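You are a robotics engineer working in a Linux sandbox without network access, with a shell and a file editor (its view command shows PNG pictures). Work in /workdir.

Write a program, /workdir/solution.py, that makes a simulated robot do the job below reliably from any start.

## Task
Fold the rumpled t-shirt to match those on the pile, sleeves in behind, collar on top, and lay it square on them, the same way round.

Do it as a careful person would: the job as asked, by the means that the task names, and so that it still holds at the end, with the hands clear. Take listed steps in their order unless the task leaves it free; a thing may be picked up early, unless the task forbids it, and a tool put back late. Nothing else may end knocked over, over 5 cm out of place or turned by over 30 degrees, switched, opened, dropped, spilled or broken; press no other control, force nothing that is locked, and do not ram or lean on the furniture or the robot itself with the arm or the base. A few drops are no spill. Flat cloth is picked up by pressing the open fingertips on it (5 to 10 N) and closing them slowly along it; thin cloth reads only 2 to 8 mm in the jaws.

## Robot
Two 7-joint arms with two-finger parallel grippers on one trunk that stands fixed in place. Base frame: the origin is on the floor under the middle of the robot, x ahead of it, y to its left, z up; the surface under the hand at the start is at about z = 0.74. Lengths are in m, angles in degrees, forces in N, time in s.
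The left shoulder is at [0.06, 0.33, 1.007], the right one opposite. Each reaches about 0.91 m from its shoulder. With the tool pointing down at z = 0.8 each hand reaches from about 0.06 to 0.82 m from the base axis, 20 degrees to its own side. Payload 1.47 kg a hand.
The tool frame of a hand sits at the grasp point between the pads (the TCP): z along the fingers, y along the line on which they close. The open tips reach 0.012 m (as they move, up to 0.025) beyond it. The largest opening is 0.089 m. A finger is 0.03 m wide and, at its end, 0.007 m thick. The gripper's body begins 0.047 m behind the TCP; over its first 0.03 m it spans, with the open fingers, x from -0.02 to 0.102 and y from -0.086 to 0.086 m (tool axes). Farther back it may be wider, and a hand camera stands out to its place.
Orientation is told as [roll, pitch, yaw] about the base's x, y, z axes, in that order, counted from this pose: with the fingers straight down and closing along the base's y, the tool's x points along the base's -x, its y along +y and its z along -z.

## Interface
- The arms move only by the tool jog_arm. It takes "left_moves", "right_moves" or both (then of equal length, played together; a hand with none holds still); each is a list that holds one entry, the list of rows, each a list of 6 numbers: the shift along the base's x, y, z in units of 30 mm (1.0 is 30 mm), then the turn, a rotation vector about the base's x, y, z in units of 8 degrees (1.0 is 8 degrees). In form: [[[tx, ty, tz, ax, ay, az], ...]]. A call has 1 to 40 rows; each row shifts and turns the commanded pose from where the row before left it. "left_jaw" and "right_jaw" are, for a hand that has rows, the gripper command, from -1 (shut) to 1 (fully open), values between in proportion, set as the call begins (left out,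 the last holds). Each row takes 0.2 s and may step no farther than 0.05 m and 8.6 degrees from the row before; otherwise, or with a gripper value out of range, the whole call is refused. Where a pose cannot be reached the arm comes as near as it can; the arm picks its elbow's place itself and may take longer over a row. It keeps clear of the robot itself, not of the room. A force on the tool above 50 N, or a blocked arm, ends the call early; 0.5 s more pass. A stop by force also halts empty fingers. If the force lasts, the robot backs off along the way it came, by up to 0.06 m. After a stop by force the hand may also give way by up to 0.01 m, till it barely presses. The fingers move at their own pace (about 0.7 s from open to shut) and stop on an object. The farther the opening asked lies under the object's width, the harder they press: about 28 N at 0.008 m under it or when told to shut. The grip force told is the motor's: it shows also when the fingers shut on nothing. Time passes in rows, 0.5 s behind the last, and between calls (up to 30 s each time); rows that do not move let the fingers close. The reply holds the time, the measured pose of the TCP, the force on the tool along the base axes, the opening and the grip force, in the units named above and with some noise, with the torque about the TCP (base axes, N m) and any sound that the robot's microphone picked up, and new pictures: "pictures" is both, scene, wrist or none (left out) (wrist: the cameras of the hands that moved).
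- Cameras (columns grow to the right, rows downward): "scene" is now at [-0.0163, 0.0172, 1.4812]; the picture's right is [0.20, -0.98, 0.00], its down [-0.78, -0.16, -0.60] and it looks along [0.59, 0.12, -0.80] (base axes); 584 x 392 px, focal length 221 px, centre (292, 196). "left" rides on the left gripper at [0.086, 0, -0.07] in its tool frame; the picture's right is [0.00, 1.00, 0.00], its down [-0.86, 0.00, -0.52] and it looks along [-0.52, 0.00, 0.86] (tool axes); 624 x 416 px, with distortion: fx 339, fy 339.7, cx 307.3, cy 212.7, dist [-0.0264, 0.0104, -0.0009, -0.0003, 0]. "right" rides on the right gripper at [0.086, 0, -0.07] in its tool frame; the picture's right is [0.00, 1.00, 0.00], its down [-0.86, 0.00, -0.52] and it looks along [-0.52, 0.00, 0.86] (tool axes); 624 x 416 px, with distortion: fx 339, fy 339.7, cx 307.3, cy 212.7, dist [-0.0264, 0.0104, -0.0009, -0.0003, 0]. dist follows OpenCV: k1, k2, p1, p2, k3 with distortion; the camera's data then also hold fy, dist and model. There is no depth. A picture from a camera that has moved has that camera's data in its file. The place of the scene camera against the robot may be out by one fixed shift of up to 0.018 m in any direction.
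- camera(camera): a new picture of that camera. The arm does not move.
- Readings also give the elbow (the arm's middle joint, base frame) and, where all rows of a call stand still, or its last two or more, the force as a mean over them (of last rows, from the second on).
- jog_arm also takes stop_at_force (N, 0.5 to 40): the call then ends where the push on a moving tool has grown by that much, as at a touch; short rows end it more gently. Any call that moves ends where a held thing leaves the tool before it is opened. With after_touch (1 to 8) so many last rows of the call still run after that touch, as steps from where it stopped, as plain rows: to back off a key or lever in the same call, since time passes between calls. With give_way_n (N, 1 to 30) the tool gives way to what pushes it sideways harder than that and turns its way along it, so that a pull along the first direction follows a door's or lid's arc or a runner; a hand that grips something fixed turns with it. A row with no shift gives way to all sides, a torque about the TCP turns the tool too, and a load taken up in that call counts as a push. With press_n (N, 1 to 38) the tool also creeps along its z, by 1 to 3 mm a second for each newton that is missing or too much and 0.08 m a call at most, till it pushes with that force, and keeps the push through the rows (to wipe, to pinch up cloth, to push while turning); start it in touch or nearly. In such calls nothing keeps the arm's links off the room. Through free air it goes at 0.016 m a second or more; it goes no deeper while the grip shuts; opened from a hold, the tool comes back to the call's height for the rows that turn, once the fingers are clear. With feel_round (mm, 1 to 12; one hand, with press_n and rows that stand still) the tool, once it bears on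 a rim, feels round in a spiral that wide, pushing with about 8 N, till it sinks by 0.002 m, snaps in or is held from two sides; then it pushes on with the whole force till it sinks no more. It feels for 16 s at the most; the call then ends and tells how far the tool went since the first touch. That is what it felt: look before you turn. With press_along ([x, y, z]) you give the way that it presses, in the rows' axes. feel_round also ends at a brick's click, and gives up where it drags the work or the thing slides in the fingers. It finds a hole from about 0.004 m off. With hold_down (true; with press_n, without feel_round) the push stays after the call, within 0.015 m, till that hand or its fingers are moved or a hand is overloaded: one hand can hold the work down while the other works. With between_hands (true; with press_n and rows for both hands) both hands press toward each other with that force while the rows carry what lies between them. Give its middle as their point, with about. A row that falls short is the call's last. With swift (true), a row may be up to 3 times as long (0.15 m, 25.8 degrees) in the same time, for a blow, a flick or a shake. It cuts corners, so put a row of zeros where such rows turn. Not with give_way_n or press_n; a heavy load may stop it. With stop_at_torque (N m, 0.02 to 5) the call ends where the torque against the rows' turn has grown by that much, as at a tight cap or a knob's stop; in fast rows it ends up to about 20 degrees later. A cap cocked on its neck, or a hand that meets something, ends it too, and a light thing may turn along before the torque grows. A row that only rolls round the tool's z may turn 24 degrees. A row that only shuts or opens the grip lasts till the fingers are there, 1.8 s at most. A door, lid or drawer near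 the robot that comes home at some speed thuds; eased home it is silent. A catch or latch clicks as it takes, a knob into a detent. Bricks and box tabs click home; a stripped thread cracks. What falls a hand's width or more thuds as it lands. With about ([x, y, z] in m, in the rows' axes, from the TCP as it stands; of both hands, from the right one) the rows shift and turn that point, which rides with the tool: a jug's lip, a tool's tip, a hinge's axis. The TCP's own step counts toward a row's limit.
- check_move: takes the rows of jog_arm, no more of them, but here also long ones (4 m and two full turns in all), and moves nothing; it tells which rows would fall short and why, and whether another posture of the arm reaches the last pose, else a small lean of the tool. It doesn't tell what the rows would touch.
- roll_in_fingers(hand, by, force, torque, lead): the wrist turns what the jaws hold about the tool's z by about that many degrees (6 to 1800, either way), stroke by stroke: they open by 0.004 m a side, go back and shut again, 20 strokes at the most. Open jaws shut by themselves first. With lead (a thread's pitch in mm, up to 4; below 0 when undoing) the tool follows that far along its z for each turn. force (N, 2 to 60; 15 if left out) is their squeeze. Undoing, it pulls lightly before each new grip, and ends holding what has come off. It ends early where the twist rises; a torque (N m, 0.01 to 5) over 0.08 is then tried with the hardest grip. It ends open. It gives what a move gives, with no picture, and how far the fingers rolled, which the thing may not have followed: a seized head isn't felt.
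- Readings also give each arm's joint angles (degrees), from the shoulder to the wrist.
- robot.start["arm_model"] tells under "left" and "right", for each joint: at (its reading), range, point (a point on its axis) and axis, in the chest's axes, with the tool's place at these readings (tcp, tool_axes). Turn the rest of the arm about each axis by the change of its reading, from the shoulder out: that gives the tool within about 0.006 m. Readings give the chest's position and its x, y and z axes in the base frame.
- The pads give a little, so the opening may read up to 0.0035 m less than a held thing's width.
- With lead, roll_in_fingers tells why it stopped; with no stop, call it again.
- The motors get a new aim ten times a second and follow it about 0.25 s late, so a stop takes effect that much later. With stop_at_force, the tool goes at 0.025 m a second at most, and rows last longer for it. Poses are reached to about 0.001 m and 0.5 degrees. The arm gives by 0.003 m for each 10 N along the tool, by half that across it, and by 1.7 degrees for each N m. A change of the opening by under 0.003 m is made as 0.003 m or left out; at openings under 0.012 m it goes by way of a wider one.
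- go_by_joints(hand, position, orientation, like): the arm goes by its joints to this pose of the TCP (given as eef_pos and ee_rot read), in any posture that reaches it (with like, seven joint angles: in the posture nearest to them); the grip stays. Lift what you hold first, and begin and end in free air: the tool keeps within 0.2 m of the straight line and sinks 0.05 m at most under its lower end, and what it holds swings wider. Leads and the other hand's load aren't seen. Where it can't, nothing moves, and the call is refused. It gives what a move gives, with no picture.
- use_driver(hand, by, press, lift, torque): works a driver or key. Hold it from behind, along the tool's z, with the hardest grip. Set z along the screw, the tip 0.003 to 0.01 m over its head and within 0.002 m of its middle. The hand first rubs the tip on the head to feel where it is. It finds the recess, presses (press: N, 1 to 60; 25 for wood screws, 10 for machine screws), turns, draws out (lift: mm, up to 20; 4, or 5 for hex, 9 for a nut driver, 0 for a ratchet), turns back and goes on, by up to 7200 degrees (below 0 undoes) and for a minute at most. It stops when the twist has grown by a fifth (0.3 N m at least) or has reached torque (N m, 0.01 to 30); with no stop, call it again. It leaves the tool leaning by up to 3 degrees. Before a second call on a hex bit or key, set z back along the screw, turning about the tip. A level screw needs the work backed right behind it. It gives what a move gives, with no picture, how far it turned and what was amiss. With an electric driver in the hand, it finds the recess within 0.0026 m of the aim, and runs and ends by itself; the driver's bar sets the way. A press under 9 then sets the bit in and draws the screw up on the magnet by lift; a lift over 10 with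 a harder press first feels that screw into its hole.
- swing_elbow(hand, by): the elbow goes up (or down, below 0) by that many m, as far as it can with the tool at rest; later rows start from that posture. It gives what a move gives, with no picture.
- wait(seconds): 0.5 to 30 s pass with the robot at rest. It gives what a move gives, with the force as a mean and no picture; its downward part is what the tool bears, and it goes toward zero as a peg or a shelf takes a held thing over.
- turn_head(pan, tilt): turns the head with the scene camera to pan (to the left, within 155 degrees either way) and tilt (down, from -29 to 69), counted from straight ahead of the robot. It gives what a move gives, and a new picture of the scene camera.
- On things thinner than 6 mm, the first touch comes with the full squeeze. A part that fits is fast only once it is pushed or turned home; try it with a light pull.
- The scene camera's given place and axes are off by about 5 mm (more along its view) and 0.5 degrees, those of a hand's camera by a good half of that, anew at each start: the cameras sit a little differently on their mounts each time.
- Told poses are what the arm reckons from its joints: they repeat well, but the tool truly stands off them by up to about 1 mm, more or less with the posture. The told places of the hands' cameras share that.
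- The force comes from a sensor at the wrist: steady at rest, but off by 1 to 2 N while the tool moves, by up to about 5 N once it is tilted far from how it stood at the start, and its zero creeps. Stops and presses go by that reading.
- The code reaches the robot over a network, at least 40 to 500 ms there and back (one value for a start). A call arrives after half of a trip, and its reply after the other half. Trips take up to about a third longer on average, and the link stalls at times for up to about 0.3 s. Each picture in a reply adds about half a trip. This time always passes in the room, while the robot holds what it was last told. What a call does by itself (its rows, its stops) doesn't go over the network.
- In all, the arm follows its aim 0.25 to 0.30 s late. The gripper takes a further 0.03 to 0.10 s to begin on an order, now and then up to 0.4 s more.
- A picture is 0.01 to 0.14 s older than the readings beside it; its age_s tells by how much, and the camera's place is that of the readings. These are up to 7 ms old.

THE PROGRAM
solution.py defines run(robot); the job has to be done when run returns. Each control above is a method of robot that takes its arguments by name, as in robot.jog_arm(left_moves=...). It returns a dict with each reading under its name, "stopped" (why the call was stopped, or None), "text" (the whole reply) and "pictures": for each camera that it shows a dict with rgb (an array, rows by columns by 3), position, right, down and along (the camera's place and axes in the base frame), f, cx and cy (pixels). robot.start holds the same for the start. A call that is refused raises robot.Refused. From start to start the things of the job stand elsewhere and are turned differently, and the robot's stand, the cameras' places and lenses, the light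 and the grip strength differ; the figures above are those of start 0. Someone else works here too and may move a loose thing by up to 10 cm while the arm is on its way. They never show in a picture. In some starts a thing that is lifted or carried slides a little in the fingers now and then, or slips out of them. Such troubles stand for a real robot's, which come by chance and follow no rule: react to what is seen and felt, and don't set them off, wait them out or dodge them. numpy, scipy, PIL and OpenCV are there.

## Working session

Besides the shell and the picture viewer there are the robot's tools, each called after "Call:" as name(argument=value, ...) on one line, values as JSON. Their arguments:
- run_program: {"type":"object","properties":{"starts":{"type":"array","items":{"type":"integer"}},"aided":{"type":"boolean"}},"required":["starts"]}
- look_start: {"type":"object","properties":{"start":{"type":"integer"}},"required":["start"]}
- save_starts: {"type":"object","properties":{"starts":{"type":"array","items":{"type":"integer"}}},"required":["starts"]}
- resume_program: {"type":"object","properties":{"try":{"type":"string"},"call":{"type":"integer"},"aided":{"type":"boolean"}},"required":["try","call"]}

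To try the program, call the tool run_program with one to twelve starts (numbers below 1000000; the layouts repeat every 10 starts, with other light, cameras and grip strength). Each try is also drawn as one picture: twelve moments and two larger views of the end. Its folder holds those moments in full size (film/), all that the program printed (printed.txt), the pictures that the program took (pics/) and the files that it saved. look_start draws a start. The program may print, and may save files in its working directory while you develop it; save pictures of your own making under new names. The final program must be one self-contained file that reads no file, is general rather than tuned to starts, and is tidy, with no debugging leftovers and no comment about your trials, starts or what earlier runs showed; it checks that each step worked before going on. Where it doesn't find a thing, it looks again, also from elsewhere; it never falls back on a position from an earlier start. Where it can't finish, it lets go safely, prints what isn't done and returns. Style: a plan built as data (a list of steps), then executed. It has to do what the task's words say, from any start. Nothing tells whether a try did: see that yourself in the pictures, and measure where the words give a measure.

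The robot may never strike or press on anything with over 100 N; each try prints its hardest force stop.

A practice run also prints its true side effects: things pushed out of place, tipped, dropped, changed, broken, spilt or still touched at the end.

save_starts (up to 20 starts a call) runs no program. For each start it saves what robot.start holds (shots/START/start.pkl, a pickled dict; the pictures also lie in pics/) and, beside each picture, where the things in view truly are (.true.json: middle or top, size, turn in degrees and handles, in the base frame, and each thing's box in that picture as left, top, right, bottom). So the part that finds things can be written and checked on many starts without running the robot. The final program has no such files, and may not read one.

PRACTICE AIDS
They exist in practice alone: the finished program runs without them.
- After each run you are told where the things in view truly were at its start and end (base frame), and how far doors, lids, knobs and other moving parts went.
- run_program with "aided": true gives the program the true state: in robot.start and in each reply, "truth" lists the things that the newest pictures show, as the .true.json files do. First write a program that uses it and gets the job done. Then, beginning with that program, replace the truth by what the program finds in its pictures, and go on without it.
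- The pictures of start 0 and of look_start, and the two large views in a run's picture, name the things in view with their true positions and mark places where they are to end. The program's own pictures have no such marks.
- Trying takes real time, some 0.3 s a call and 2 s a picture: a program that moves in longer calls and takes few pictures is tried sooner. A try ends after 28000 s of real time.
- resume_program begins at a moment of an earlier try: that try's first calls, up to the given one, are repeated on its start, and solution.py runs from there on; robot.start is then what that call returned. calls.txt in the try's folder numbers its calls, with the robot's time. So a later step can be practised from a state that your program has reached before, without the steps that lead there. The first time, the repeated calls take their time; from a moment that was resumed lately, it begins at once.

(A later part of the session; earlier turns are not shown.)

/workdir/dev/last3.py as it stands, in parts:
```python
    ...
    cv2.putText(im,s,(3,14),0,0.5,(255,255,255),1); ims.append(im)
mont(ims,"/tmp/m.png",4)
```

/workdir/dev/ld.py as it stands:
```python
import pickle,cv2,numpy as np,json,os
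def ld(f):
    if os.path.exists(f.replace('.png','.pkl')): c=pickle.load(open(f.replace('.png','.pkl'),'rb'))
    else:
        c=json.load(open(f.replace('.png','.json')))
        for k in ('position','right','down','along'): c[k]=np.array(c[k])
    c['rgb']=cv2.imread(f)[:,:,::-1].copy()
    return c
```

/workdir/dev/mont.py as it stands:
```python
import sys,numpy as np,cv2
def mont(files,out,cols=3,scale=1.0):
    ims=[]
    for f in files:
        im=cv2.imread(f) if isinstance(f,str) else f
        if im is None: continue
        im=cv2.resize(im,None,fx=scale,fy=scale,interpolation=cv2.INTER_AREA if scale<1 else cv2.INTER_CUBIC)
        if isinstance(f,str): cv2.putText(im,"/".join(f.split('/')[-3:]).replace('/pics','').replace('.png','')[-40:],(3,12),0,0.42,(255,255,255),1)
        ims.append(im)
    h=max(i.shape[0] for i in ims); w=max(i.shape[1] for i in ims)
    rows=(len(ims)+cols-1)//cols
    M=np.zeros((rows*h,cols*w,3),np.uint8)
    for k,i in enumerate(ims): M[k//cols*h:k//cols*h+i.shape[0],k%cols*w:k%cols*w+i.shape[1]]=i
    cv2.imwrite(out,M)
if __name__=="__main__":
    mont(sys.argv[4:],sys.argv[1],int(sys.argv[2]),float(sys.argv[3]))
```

```bash
cd /workdir; grep -l "passed its limit" runs/*/*.txt | head -20; grep -h "passed its limit" runs/*/log.txt | cut -c1-420 | head -20
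```

```text
runs/004_start2/printed.txt
runs/007_start5/log.txt
runs/008_start11/log.txt
runs/011_start2/log.txt
runs/011_start3/log.txt
runs/011_start7/log.txt
runs/030_start1/log.txt
runs/034_start26/log.txt
runs/034_start27/log.txt
runs/034_start28/log.txt
runs/036_start33/log.txt
runs/037_start41/log.txt
runs/038_start56/log.txt
runs/038_start57/log.txt
runs/039_start64/log.txt
runs/039_start69/log.txt
runs/049_start86/log.txt
runs/057_start107/log.txt
runs/057_start107/printed.txt
runs/059_start112/printed.txt
55 jog_arm t 174.2 real 2.0 stop stopped in row 4 (right hand): the force on the tool passed its limit at 59 N (the readings are from after the stop) (hand on the other arm); the commanded pose is now the measured one |l [0.42, 0.0017, 0.9397] [-0.6, -2.0, -88.7] F[-0.6, 0.0, 0.5] o0.0443 g0.0 E[0.1191, 0.2849, 1.2949] J[26.4, 4.4, 15.5, 116.8, 0.8, 58.1, 132.7] |r [0.4156, -0.1564, 0.9376] [-1.5, 2.7, -93.7] F[-0.3,
<run_path>.Trouble: a move ended early (stopped in row 4 (right hand): the force on the tool passed its limit at 59 N (the readings are from after the stop) (hand on the other arm); the commanded pose is now the measured one)
91 jog_arm t 232.0 real 1.2 stop stopped in row 7 (right hand): the force on the tool passed its limit at 50 N (the readings are from after the stop); the commanded pose is now the measured one |l [0.4946, -0.1151, 0.8323] [-0.6, -1.1, -173.9] F[-1.8, -1.0, -1.4] o0.0216 g0.0 E[0.2039, 0.159, 1.204] J[52.0, 38.5, -8.5, 85.2, 6.9, 58.0, 47.6] |r [0.782, -0.1719, 0.8385] [0.0, 13.5, -173.8] F[-0.3, -0.4, -0.2] o0.0224 
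RETRY a move ended early (stopped in row 7 (right hand): the force on the tool passed its limit at 50 N (the readings are from after the stop); the commanded pose is now the measured one)
<run_path>.Trouble: a move ended early (stopped in row 7 (right hand): the force on the tool passed its limit at 50 N (the readings are from after the stop); the commanded pose is now the measured one)
77 jog_arm t 197.6 real 17.8 stop stopped in row 9 (left hand): the force on the tool passed its limit at 69 N (the readings are from after the stop); the commanded pose is now the measured one |l [0.3844, 0.3154, 0.7724] [0.2, -3.3, -97.2] F[-1.4, -30.9, 1.3] o0.0451 g0.0 E[0.101, 0.3299, 1.302] J[6.2, -2.2, -4.5, 158.5, 7.7, 24.0, 77.5] |r [0.3689, -0.1114, 0.7861] [2.8, 5.3, -90.1] F[0.6, 30.4, -0.5] o0.0445 g0.1 
<run_path>.Trouble: a move ended early (stopped in row 9 (left hand): the force on the tool passed its limit at 69 N (the readings are from after the stop); the commanded pose is now the measured one)
66 jog_arm t 170.3 real 11.4 stop stopped in row 8 (left hand): the force on the tool passed its limit at 64 N (the readings are from after the stop); the commanded pose is now the measured one |l [0.4314, 0.2099, 0.7717] [0.7, -2.0, -104.3] F[1.2, 3.1, -0.2] o0.0451 g0.1 E[0.1471, 0.3042, 1.29] J[16.5, 7.6, 1.0, 146.2, 4.2, 25.5, 89.3] |r [0.3361, -0.2215, 0.7756] [1.9, 2.4, -99.5] F[4.0, 4.8, -1.9] o0.0448 g0.0 E[0
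<run_path>.Trouble: a move ended early (stopped in row 8 (left hand): the force on the tool passed its limit at 64 N (the readings are from after the stop); the commanded pose is now the measured one)
82 jog_arm t 208.4 real 15.3 stop stopped in row 8 (left hand): the force on the tool passed its limit at 62 N (the readings are from after the stop); the commanded pose is now the measured one |l [0.4232, 0.3598, 0.7669] [-0.5, -3.2, -108.9] F[-4.6, -20.2, 4.7] o0.0461 g0.1 E[0.141, 0.338, 1.2929] J[-5.1, 5.7, -0.3, 149.3, 6.1, 26.9, 60.2] |r [0.3104, -0.0177, 0.7871] [2.1, 6.9, -101.3] F[4.4, 21.3, -0.7] o0.0452 g0
<run_path>.Trouble: a move ended early (stopped in row 8 (left hand): the force on the tool passed its limit at 62 N (the readings are from after the stop); the commanded pose is now the measured one)
27 jog_arm t 367.5 real 31.8 stop stopped in row 10 (left hand): the force on the tool passed its limit at 50 N (the readings are from after the stop); the commanded pose is now the measured one |l [0.5766, 0.3268, 0.7764] [0.8, -29.3, 89.9] F[0.0, -3.5, 0.1] o0.0708 g0.1 E[0.2529, 0.3122, 1.2331] J[3.1, 30.5, 8.1, 110.7, -41.9, 54.0, -49.9] |r [0.4498, -0.0996, 1.1001] [0.1, 0.2, -49.7] F[-0.3, 0.7, 0.0] o0.0349 g0.
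<run_path>.Trouble: a move ended early (stopped in row 10 (left hand): the force on the tool passed its limit at 50 N (the readings are from after the stop); the commanded pose is now the measured one)
123 jog_arm t 306.6 real 32.4 stop stopped in row 16 (left hand): the force on the tool passed its limit at 50 N (the readings are from after the stop); the commanded pose is now the measured one |l [0.5251, 0.3076, 0.7676] [-1.0, -8.0, 84.2] F[-2.1, 0.8, 2.9] o0.0884 g0.1 E[0.2049, 0.329, 1.2671] J[-2.1, 19.1, 6.7, 130.0, -19.8, 31.4, -74.7] |r [0.3799, -0.0277, 1.2992] [-0.2, 42.0, 180.0] F[0.1, -0.8, -0.1] o0.0888
TROUBLE a move ended early (stopped in row 16 (left hand): the force on the tool passed its limit at 50 N (the readings are from after the stop); the commanded pose is now the measured one)
250 jog_arm t 678.0 real 17.5 stop stopped in row 13 (left hand): the force on the tool passed its limit at 50 N (the readings are from after the stop); the commanded pose is now the measured one |l [0.476, 0.1887, 0.7639] [-0.3, -8.0, 90.4] F[0.6, -1.6, 1.0] o0.0893 g0.7 E[0.196, 0.3, 1.27] J[7.3, 17.9, 13.4, 132.2, -20.9, 34.7, -51.7] |r [0.34, -0.031, 1.2996] [0.1, 42.1, -179.9] F[0.2, -0.3, -0.2] o0.0889 g0.1 E[0
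TROUBLE a move ended early (stopped in row 13 (left hand): the force on the tool passed its limit at 50 N (the readings are from after the stop); the commanded pose is now the measured one)
130 jog_arm t 332.8 real 26.4 stop stopped in row 15 (left hand): the force on the tool passed its limit at 50 N (the readings are from after the stop); the commanded pose is now the measured one |l [0.4704, 0.2513, 0.7667] [-0.5, -8.6, 86.2] F[-1.1, 0.8, 2.7] o0.0893 g0.1 E[0.1779, 0.315, 1.2801] J[2.5, 13.5, 10.5, 138.3, -21.8, 31.1, -62.3] |r [0.3392, -0.0334, 1.3002] [0.2, 42.0, -179.8] F[-0.1, -0.4, 0.4] o0.0888
TROUBLE a move ended early (stopped in row 15 (left hand): the force on the tool passed its limit at 50 N (the readings are from after the stop); the commanded pose is now the measured one)
31 jog_arm t 79.0 real 12.1 stop stopped in row 1 (left hand): the force on the tool passed its limit at 50 N (the readings are from after the stop); the commanded pose is now the measured one |l [0.329, 0.1596, 0.7646] [0.0, 0.0, 135.5] F[0.1, -0.3, 2.2] o0.003 g27.6 E[0.0971, 0.3059, 1.301] J[26.3, -1.6, 6.1, 160.0, 0.5, 21.6, -12.5] |r [0.5745, -0.0791, 0.7674] [0.1, 0.0, 135.4] F[-0.7, -0.4, 1.2] o0.003 g25.4 E[0
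```

```bash
cd /workdir; for f in runs/03[4-9]*/log.txt runs/049*/log.txt; do grep -H "^[0-9]* jog_arm.*passed its limit" $f | sed 's/the force on the tool passed its limit//; s/(the readings are from after the stop); the commanded pose is now the measured one//' | cut -c1-250; done; echo; python3 - <<'EOF'
import glob,re
# forces at the end of successful slides (left hand low, open jaws)
for f in sorted(glob.glob('/workdir/runs/04[4-9]*/log.txt')):
    for l in open(f):
        m=re.match(r'(\d+) jog_arm t (\S+) real (\S+) stop (\S+).*?\|l (\[.*?\]) (\[.*?\]) F(\[.*?\]) o(\S+)',l)
        if m:
            p=eval(m[5]); 
            if p[2]<0.7605 and float(m[8])>0.085 and p[1]<0.25: print(f[-20:-8],m[1],m[4],p,m[6],m[7])
EOF
```

```text
runs/034_start26/log.txt:123 jog_arm t 306.6 real 32.4 stop stopped in row 16 (left hand):  at 50 N  |l [0.5251, 0.3076, 0.7676] [-1.0, -8.0, 84.2] F[-2.1, 0.8, 2.9] o0.0884 g0.1 E[0.2049, 0.329, 1.2671] J[-2.1, 19.1, 6.7, 130.0, -19.8, 31.4, -74.7] 
runs/034_start27/log.txt:250 jog_arm t 678.0 real 17.5 stop stopped in row 13 (left hand):  at 50 N  |l [0.476, 0.1887, 0.7639] [-0.3, -8.0, 90.4] F[0.6, -1.6, 1.0] o0.0893 g0.7 E[0.196, 0.3, 1.27] J[7.3, 17.9, 13.4, 132.2, -20.9, 34.7, -51.7] |r [0.
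runs/034_start28/log.txt:130 jog_arm t 332.8 real 26.4 stop stopped in row 15 (left hand):  at 50 N  |l [0.4704, 0.2513, 0.7667] [-0.5, -8.6, 86.2] F[-1.1, 0.8, 2.7] o0.0893 g0.1 E[0.1779, 0.315, 1.2801] J[2.5, 13.5, 10.5, 138.3, -21.8, 31.1, -62.3] 
runs/036_start33/log.txt:31 jog_arm t 79.0 real 12.1 stop stopped in row 1 (left hand):  at 50 N  |l [0.329, 0.1596, 0.7646] [0.0, 0.0, 135.5] F[0.1, -0.3, 2.2] o0.003 g27.6 E[0.0971, 0.3059, 1.301] J[26.3, -1.6, 6.1, 160.0, 0.5, 21.6, -12.5] |r [0.5
runs/036_start33/log.txt:101 jog_arm t 250.9 real 5.1 stop stopped in row 16 (left hand):  at 50 N  |l [0.4212, 0.15, 0.7552] [-0.5, -7.9, 92.2] F[-0.1, -0.1, 0.3] o0.0889 g0.0 E[0.173, 0.2809, 1.2779] J[19.6, 14.4, 8.6, 139.1, -17.9, 31.4, -44.0] |r
runs/037_start41/log.txt:84 jog_arm t 196.7 real 41.6 stop stopped in row 6 (right hand):  at 50 N  |l [0.8502, 0.1651, 0.7797] [29.2, 6.8, -113.6] F[2.1, -2.8, 2.5] o0.0403 g0.1 E[0.3391, 0.254, 1.0759] J[16.9, 66.5, -8.9, 56.8, 13.6, 27.6, 69.6] |r
runs/038_start56/log.txt:330 jog_arm t 963.9 real 11.5 stop stopped in row 2 (right hand):  at 50 N  |l [0.8083, 0.2082, 0.7802] [0.2, 35.1, 111.5] F[-0.3, 1.5, -1.1] o0.0301 g0.0 E[0.3479, 0.383, 1.0621] J[-16.8, 71.3, 38.3, 55.1, -3.0, 47.7, -72.8]
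runs/038_start57/log.txt:33 jog_arm t 85.1 real 10.5 stop stopped in row 1 (left hand):  at 50 N  |l [0.3317, 0.3568, 0.7649] [0.2, 0.0, 135.5] F[0.4, 0.4, 1.2] o0.0049 g3.8 E[0.0629, 0.3328, 1.305] J[-2.7, -9.5, -3.3, 168.7, -1.2, 20.9, -49.3] |r [0
runs/039_start64/log.txt:29 jog_arm t 71.1 real 10.4 stop stopped in row 1 (left hand):  at 50 N  |l [0.3728, 0.2634, 0.7651] [0.1, 0.0, 134.6] F[-0.4, 0.1, 2.6] o0.0041 g27.3 E[0.1039, 0.3198, 1.3008] J[10.7, -1.5, 1.4, 159.7, 0.2, 21.8, -33.6] |r [
runs/039_start69/log.txt:96 jog_arm t 251.0 real 3.6 stop stopped in row 12 (left hand):  at 50 N  |l [0.4133, 0.2351, 0.7577] [-0.2, -8.0, 90.9] F[0.7, 0.0, 0.5] o0.0884 g0.0 E[0.1501, 0.3061, 1.29] J[12.9, 8.1, 4.1, 148.1, -18.3, 27.3, -55.7] |r [0
runs/049_start86/log.txt:132 jog_arm t 376.0 real 77.1 stop stopped in row 18 (left hand):  at 50 N  |l [0.5353, 0.3771, 0.7552] [0.1, 0.0, 88.6] F[0.0, -0.5, 0.1] o0.0887 g0.1 E[0.2181, 0.3649, 1.2569] J[-15.6, 22.9, 9.6, 126.8, -7.2, 31.0, -91.9] |

/044_start70 92 None [0.4668, 0.1184, 0.7545] [0.3, 0.0, 95.4] [-0.4, 1.8, 1.4]
/044_start70 121 None [0.4684, -0.1594, 0.7535] [0.1, 0.1, 88.2] [0.2, 0.5, -0.2]
/044_start71 173 None [0.4927, 0.1786, 0.7526] [0.1, -0.2, 89.9] [-0.8, 0.4, 1.9]
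/044_start71 202 None [0.4602, -0.1025, 0.7539] [-0.2, 0.1, 88.2] [0.5, -0.3, 0.4]
/044_start72 236 None [0.4037, 0.0972, 0.7549] [0.1, 0.0, 93.8] [-0.2, 1.2, 0.2]
/044_start72 270 None [0.4111, -0.1726, 0.7569] [0.0, 0.2, 88.1] [-0.7, 0.3, -0.6]
/044_start73 96 None [0.433, 0.1354, 0.7549] [0.2, -0.1, 89.7] [0.6, 0.1, 0.1]
/044_start73 128 None [0.4126, -0.1433, 0.7544] [0.1, -0.1, 88.2] [-0.2, -0.3, -0.1]
/044_start74 289 None [0.4574, 0.1152, 0.7547] [0.0, -0.5, 94.1] [-0.3, 0.2, -0.2]
/044_start74 318 None [0.4437, -0.1471, 0.754] [0.2, 0.2, 87.8] [-0.1, -0.2, 0.2]
/044_start75 97 None [0.4317, 0.0761, 0.7548] [-0.2, 0.1, 91.2] [0.0, 0.3, 0.2]
/044_start75 129 None [0.4343, -0.201, 0.7539] [0.0, 0.0, 88.6] [0.0, 0.3, 0.0]
/044_start75 130 None [0.4992, 0.2365, 0.7553] [0.0, 0.1, 88.7] [0.2, -0.5, 0.5]
/044_start76 96 None [0.4784, 0.1997, 0.7528] [-0.1, 0.3, 91.6] [0.3, 0.9, 0.2]
/044_start76 130 None [0.4515, -0.0889, 0.7551] [0.1, -0.1, 87.9] [0.8, -0.1, 0.3]
/044_start77 97 None [0.4281, 0.1776, 0.7546] [-0.3, -0.4, 94.4] [0.6, 0.6, 0.5]
/044_start77 131 None [0.4234, -0.0918, 0.7546] [0.0, 0.1, 87.5] [0.2, 0.2, -0.1]
/044_start78 126 None [0.4151, 0.1644, 0.7543] [0.2, -0.3, 93.5] [0.2, -0.4, 0.4]
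/044_start78 160 None [0.4095, -0.0995, 0.754] [-0.1, -0.2, 88.4] [-0.1, -0.7, 0.2]
/044_start79 98 None [0.4075, 0.0824, 0.7556] [0.1, 0.1, 92.7] [0.1, 0.8, 0.1]
/044_start79 131 None [0.3918, -0.1891, 0.7546] [0.1, 0.1, 87.8] [0.1, 0.3, 0.5]
/044_start79 132 None [0.4105, 0.2365, 0.7545] [-0.2, -0.2, 87.8] [0.1, -0.8, -0.1]
/049_start80 92 None [0.4533, 0.1159, 0.7552] [0.0, -0.6, 93.8] [-0.3, 1.0, 1.2]
/049_start80 122 None [0.4422, -0.1581, 0.7532] [-0.3, 0.1, 88.8] [0.1, -0.4, -0.1]
/049_start81 92 None [0.4803, 0.1824, 0.7556] [-0.3, -0.4, 95.7] [-0.1, 1.3, 0.5]
/049_start81 122 None [0.4832, -0.0945, 0.7545] [0.0, 0.2, 88.2] [-0.3, 0.2, 0.5]
/049_start82 95 None [0.4018, 0.0935, 0.7543] [0.2, 0.0, 96.1] [0.1, 0.3, 0.7]
/049_start82 130 None [0.4101, -0.1793, 0.7542] [-0.1, -0.2, 87.9] [0.0, -0.4, 0.1]
/049_start83 95 None [0.4117, 0.1218, 0.7539] [0.1, 0.1, 94.0] [0.5, 0.1, 0.2]
/049_start83 128 None [0.4076, -0.149, 0.7556] [-0.1, 0.2, 87.8] [0.4, -0.1, 0.2]
/049_start84 92 None [0.4712, 0.1363, 0.7545] [0.2, 0.0, 90.1] [0.1, 0.4, -0.2]
/049_start84 124 None [0.4506, -0.1314, 0.7542] [0.2, -0.2, 88.5] [0.0, -0.1, -0.2]
/049_start84 271 None [0.4571, 0.136, 0.7543] [-0.3, -0.1, 94.7] [-0.1, 0.2, 0.2]
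/049_start84 301 None [0.4482, -0.1363, 0.7548] [0.1, -0.2, 88.4] [-0.2, 0.3, 0.4]
/049_start85 96 None [0.4322, 0.0879, 0.7547] [0.0, 0.1, 94.5] [0.7, 1.2, 0.2]
/049_start85 130 None [0.425, -0.1905, 0.7539] [-0.3, 0.2, 88.3] [0.4, 0.5, 0.3]
/049_start85 131 None [0.5046, 0.2424, 0.7561] [0.0, 0.3, 88.1] [-0.4, -1.0, 1.6]
/049_start86 96 None [0.4777, 0.2098, 0.7544] [0.1, 0.1, 91.0] [0.1, -0.6, 0.0]
/049_start86 131 None [0.4544, -0.0616, 0.7544] [0.1, 0.0, 88.2] [0.1, -0.4, -0.1]
/049_start87 96 None [0.4143, 0.1753, 0.7548] [0.0, -0.3, 92.9] [-0.5, 0.8, 0.1]
/049_start87 131 None [0.4071, -0.0954, 0.7549] [-0.2, 0.7, 87.5] [0.4, 0.3, -0.3]
/049_start88 96 None [0.4128, 0.1681, 0.7549] [0.1, -0.3, 94.3] [0.2, 0.5, 0.0]
/049_start88 131 None [0.401, -0.1046, 0.7543] [0.2, 0.4, 87.9] [0.7, 0.6, -0.2]
/049_start89 97 None [0.4127, 0.091, 0.7548] [-0.3, -0.1, 89.2] [0.1, 0.5, -0.1]
/049_start89 130 None [0.4105, -0.1875, 0.7555] [0.1, 0.2, 88.0] [0.1, -0.2, 0.2]
/049_start89 131 None [0.4129, 0.2356, 0.7563] [-0.1, -0.1, 88.2] [0.4, -1.6, -0.2]
```

```bash
cd /workdir/dev; python3 - <<'EOF'
import glob,cv2,numpy as np
from core import *
from ld import ld
from mont import mont
fs=sorted(glob.glob('../runs/060_start121/pics/*_right.png'))[1:]
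ims=[]
for f in fs:
    im=cv2.resize(cv2.imread(f)[40:330,60:480],(252,174)); cv2.putText(im,f[-13:-10],(3,14),0,0.5,(255,255,255),1); ims.append(im)
print(len(ims)); mont(ims,'/tmp/m.png',7)
EOF
sed -n 110,270p ../runs/060_start121/calls.txt | sed 's/ s go_by_joints/G/; s/ s jog_arm/j/' | tr '\n' ';'
```

```text
34
110 272.9j;111 275.8j;112 277.3j;113 279.4G;114 281.3G;115 283.3j;116 284.2j;117 288.4G;118 290.6G;119 293.2j;120 294.2j;121 295.4j;122 298.0j;123 301.7j;124 303.2j;125 308.6j;126 310.8j;127 311.8j;128 314.5G;129 316.0G;130 317.4j;131 321.9G;132 325.7G;133 327.4j;134 328.2j;135 329.0j;136 329.8j;137 330.6j;138 332.2j;139 334.2j;140 337.8G;141 342.4G;142 343.6j;143 348.0G;144 351.8G;145 353.2j;146 354.0j;147 354.8j;148 355.6j;149 356.4j;150 358.2j;151 360.2j;152 363.9G;153 368.5G;154 370.5j;155 374.9G;156 378.7G;157 380.1j;158 380.9j;159 381.7j;160 382.5j;161 383.3j;162 385.1j;163 387.1j;164 390.6G;165 394.5G;166 396.5j;167 400.9G;168 404.7G;169 406.9j;170 408.5j;171 409.3j;172 410.1j;173 410.9j;174 413.8j;175 415.8j;176 419.7G;177 424.4G;178 425.6j;179 430.0G;180 433.8G;181 436.2j;182 437.0j;183 438.9j;184 439.7j;185 440.5j;186 442.1j;187 443.5j;188 447.0G;189 450.9G;190 452.3j;191 456.7G;192 460.5G;193 462.8j;194 466.2j;195 467.0j;196 467.8j;197 468.6j;198 470.2j;199 472.2j;200 476.1G;201 480.7G;202 481.9j;203 485.1G;204 487.3j;205 489.1j;206 490.3j;207 491.5j;208 497.5j;209 504.8j;210 507.0j;211 508.2j;212 510.7G;213 511.9j;214 515.5G;215 517.6G;216 518.7G;217 520.7j;218 521.8j;219 523.0j;220 529.0j;221 532.5j;222 534.5j;223 541.4j;224 543.5j;225 544.6j;226 548.3G;227 549.8G;228 552.0j;229 554.5G;230 557.4G;231 559.1j;232 560.3j;233 561.5j;234 563.7j;235 566.5j;236 568.2j;237 575.0j;238 577.0j;239 578.8j;240 581.4G;241 585.1G;242 586.3j;243 590.2G;244 591.6G;245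 593.6j;246 594.8j;247 596.0j;248 602.0j;249 605.5j;250 607.5j;251 613.9j;252 615.9j;253 617.7j;254 619.8G;255 622.7G;256 623.9j;257 626.5G;258 628.5G;259 631.1j;260 632.9j;261 634.1j;262 636.5j;263 639.5j;264 641.2j;265 646.2j;266 648.2j;267 650.4j;268 653.1G;269 656.0G;270 657.0j;
```

View /tmp/m.png

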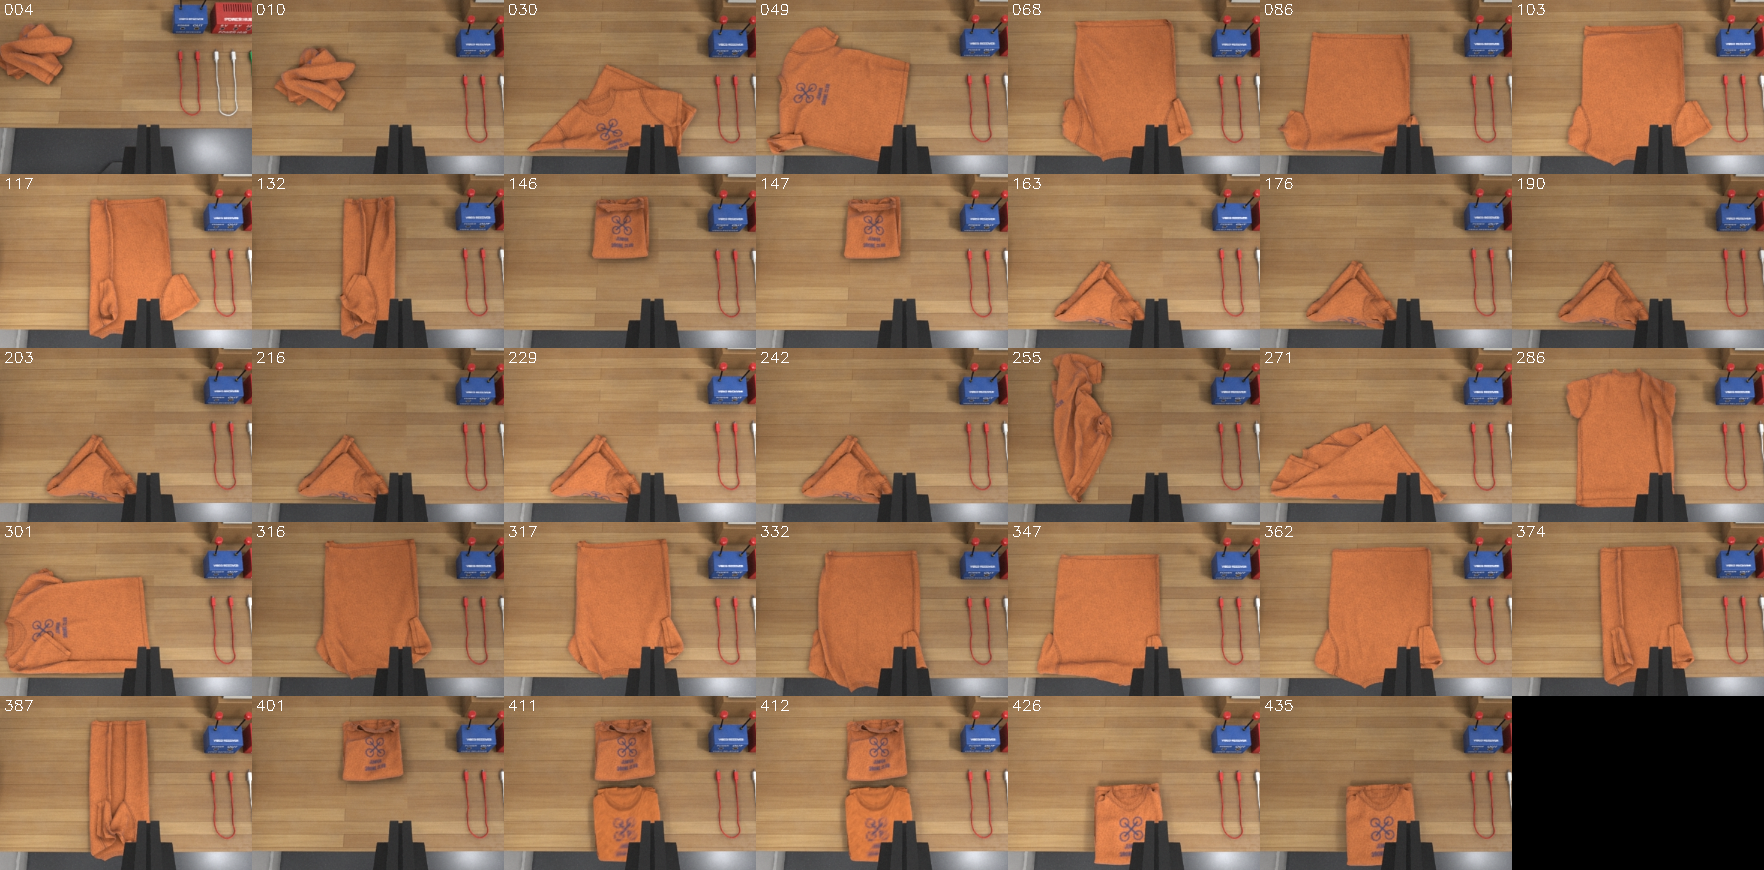

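```bash
cd /workdir; cp dev/final_v3.py solution.py; cmp solution.py runs/060_start129/solution.py && echo "identical to the tested file"; python3 -m py_compile solution.py && echo compiles; grep -n "open(\|truth\|pickle\|imwrite" solution.py
```

```text
identical to the tested file
compiles
```

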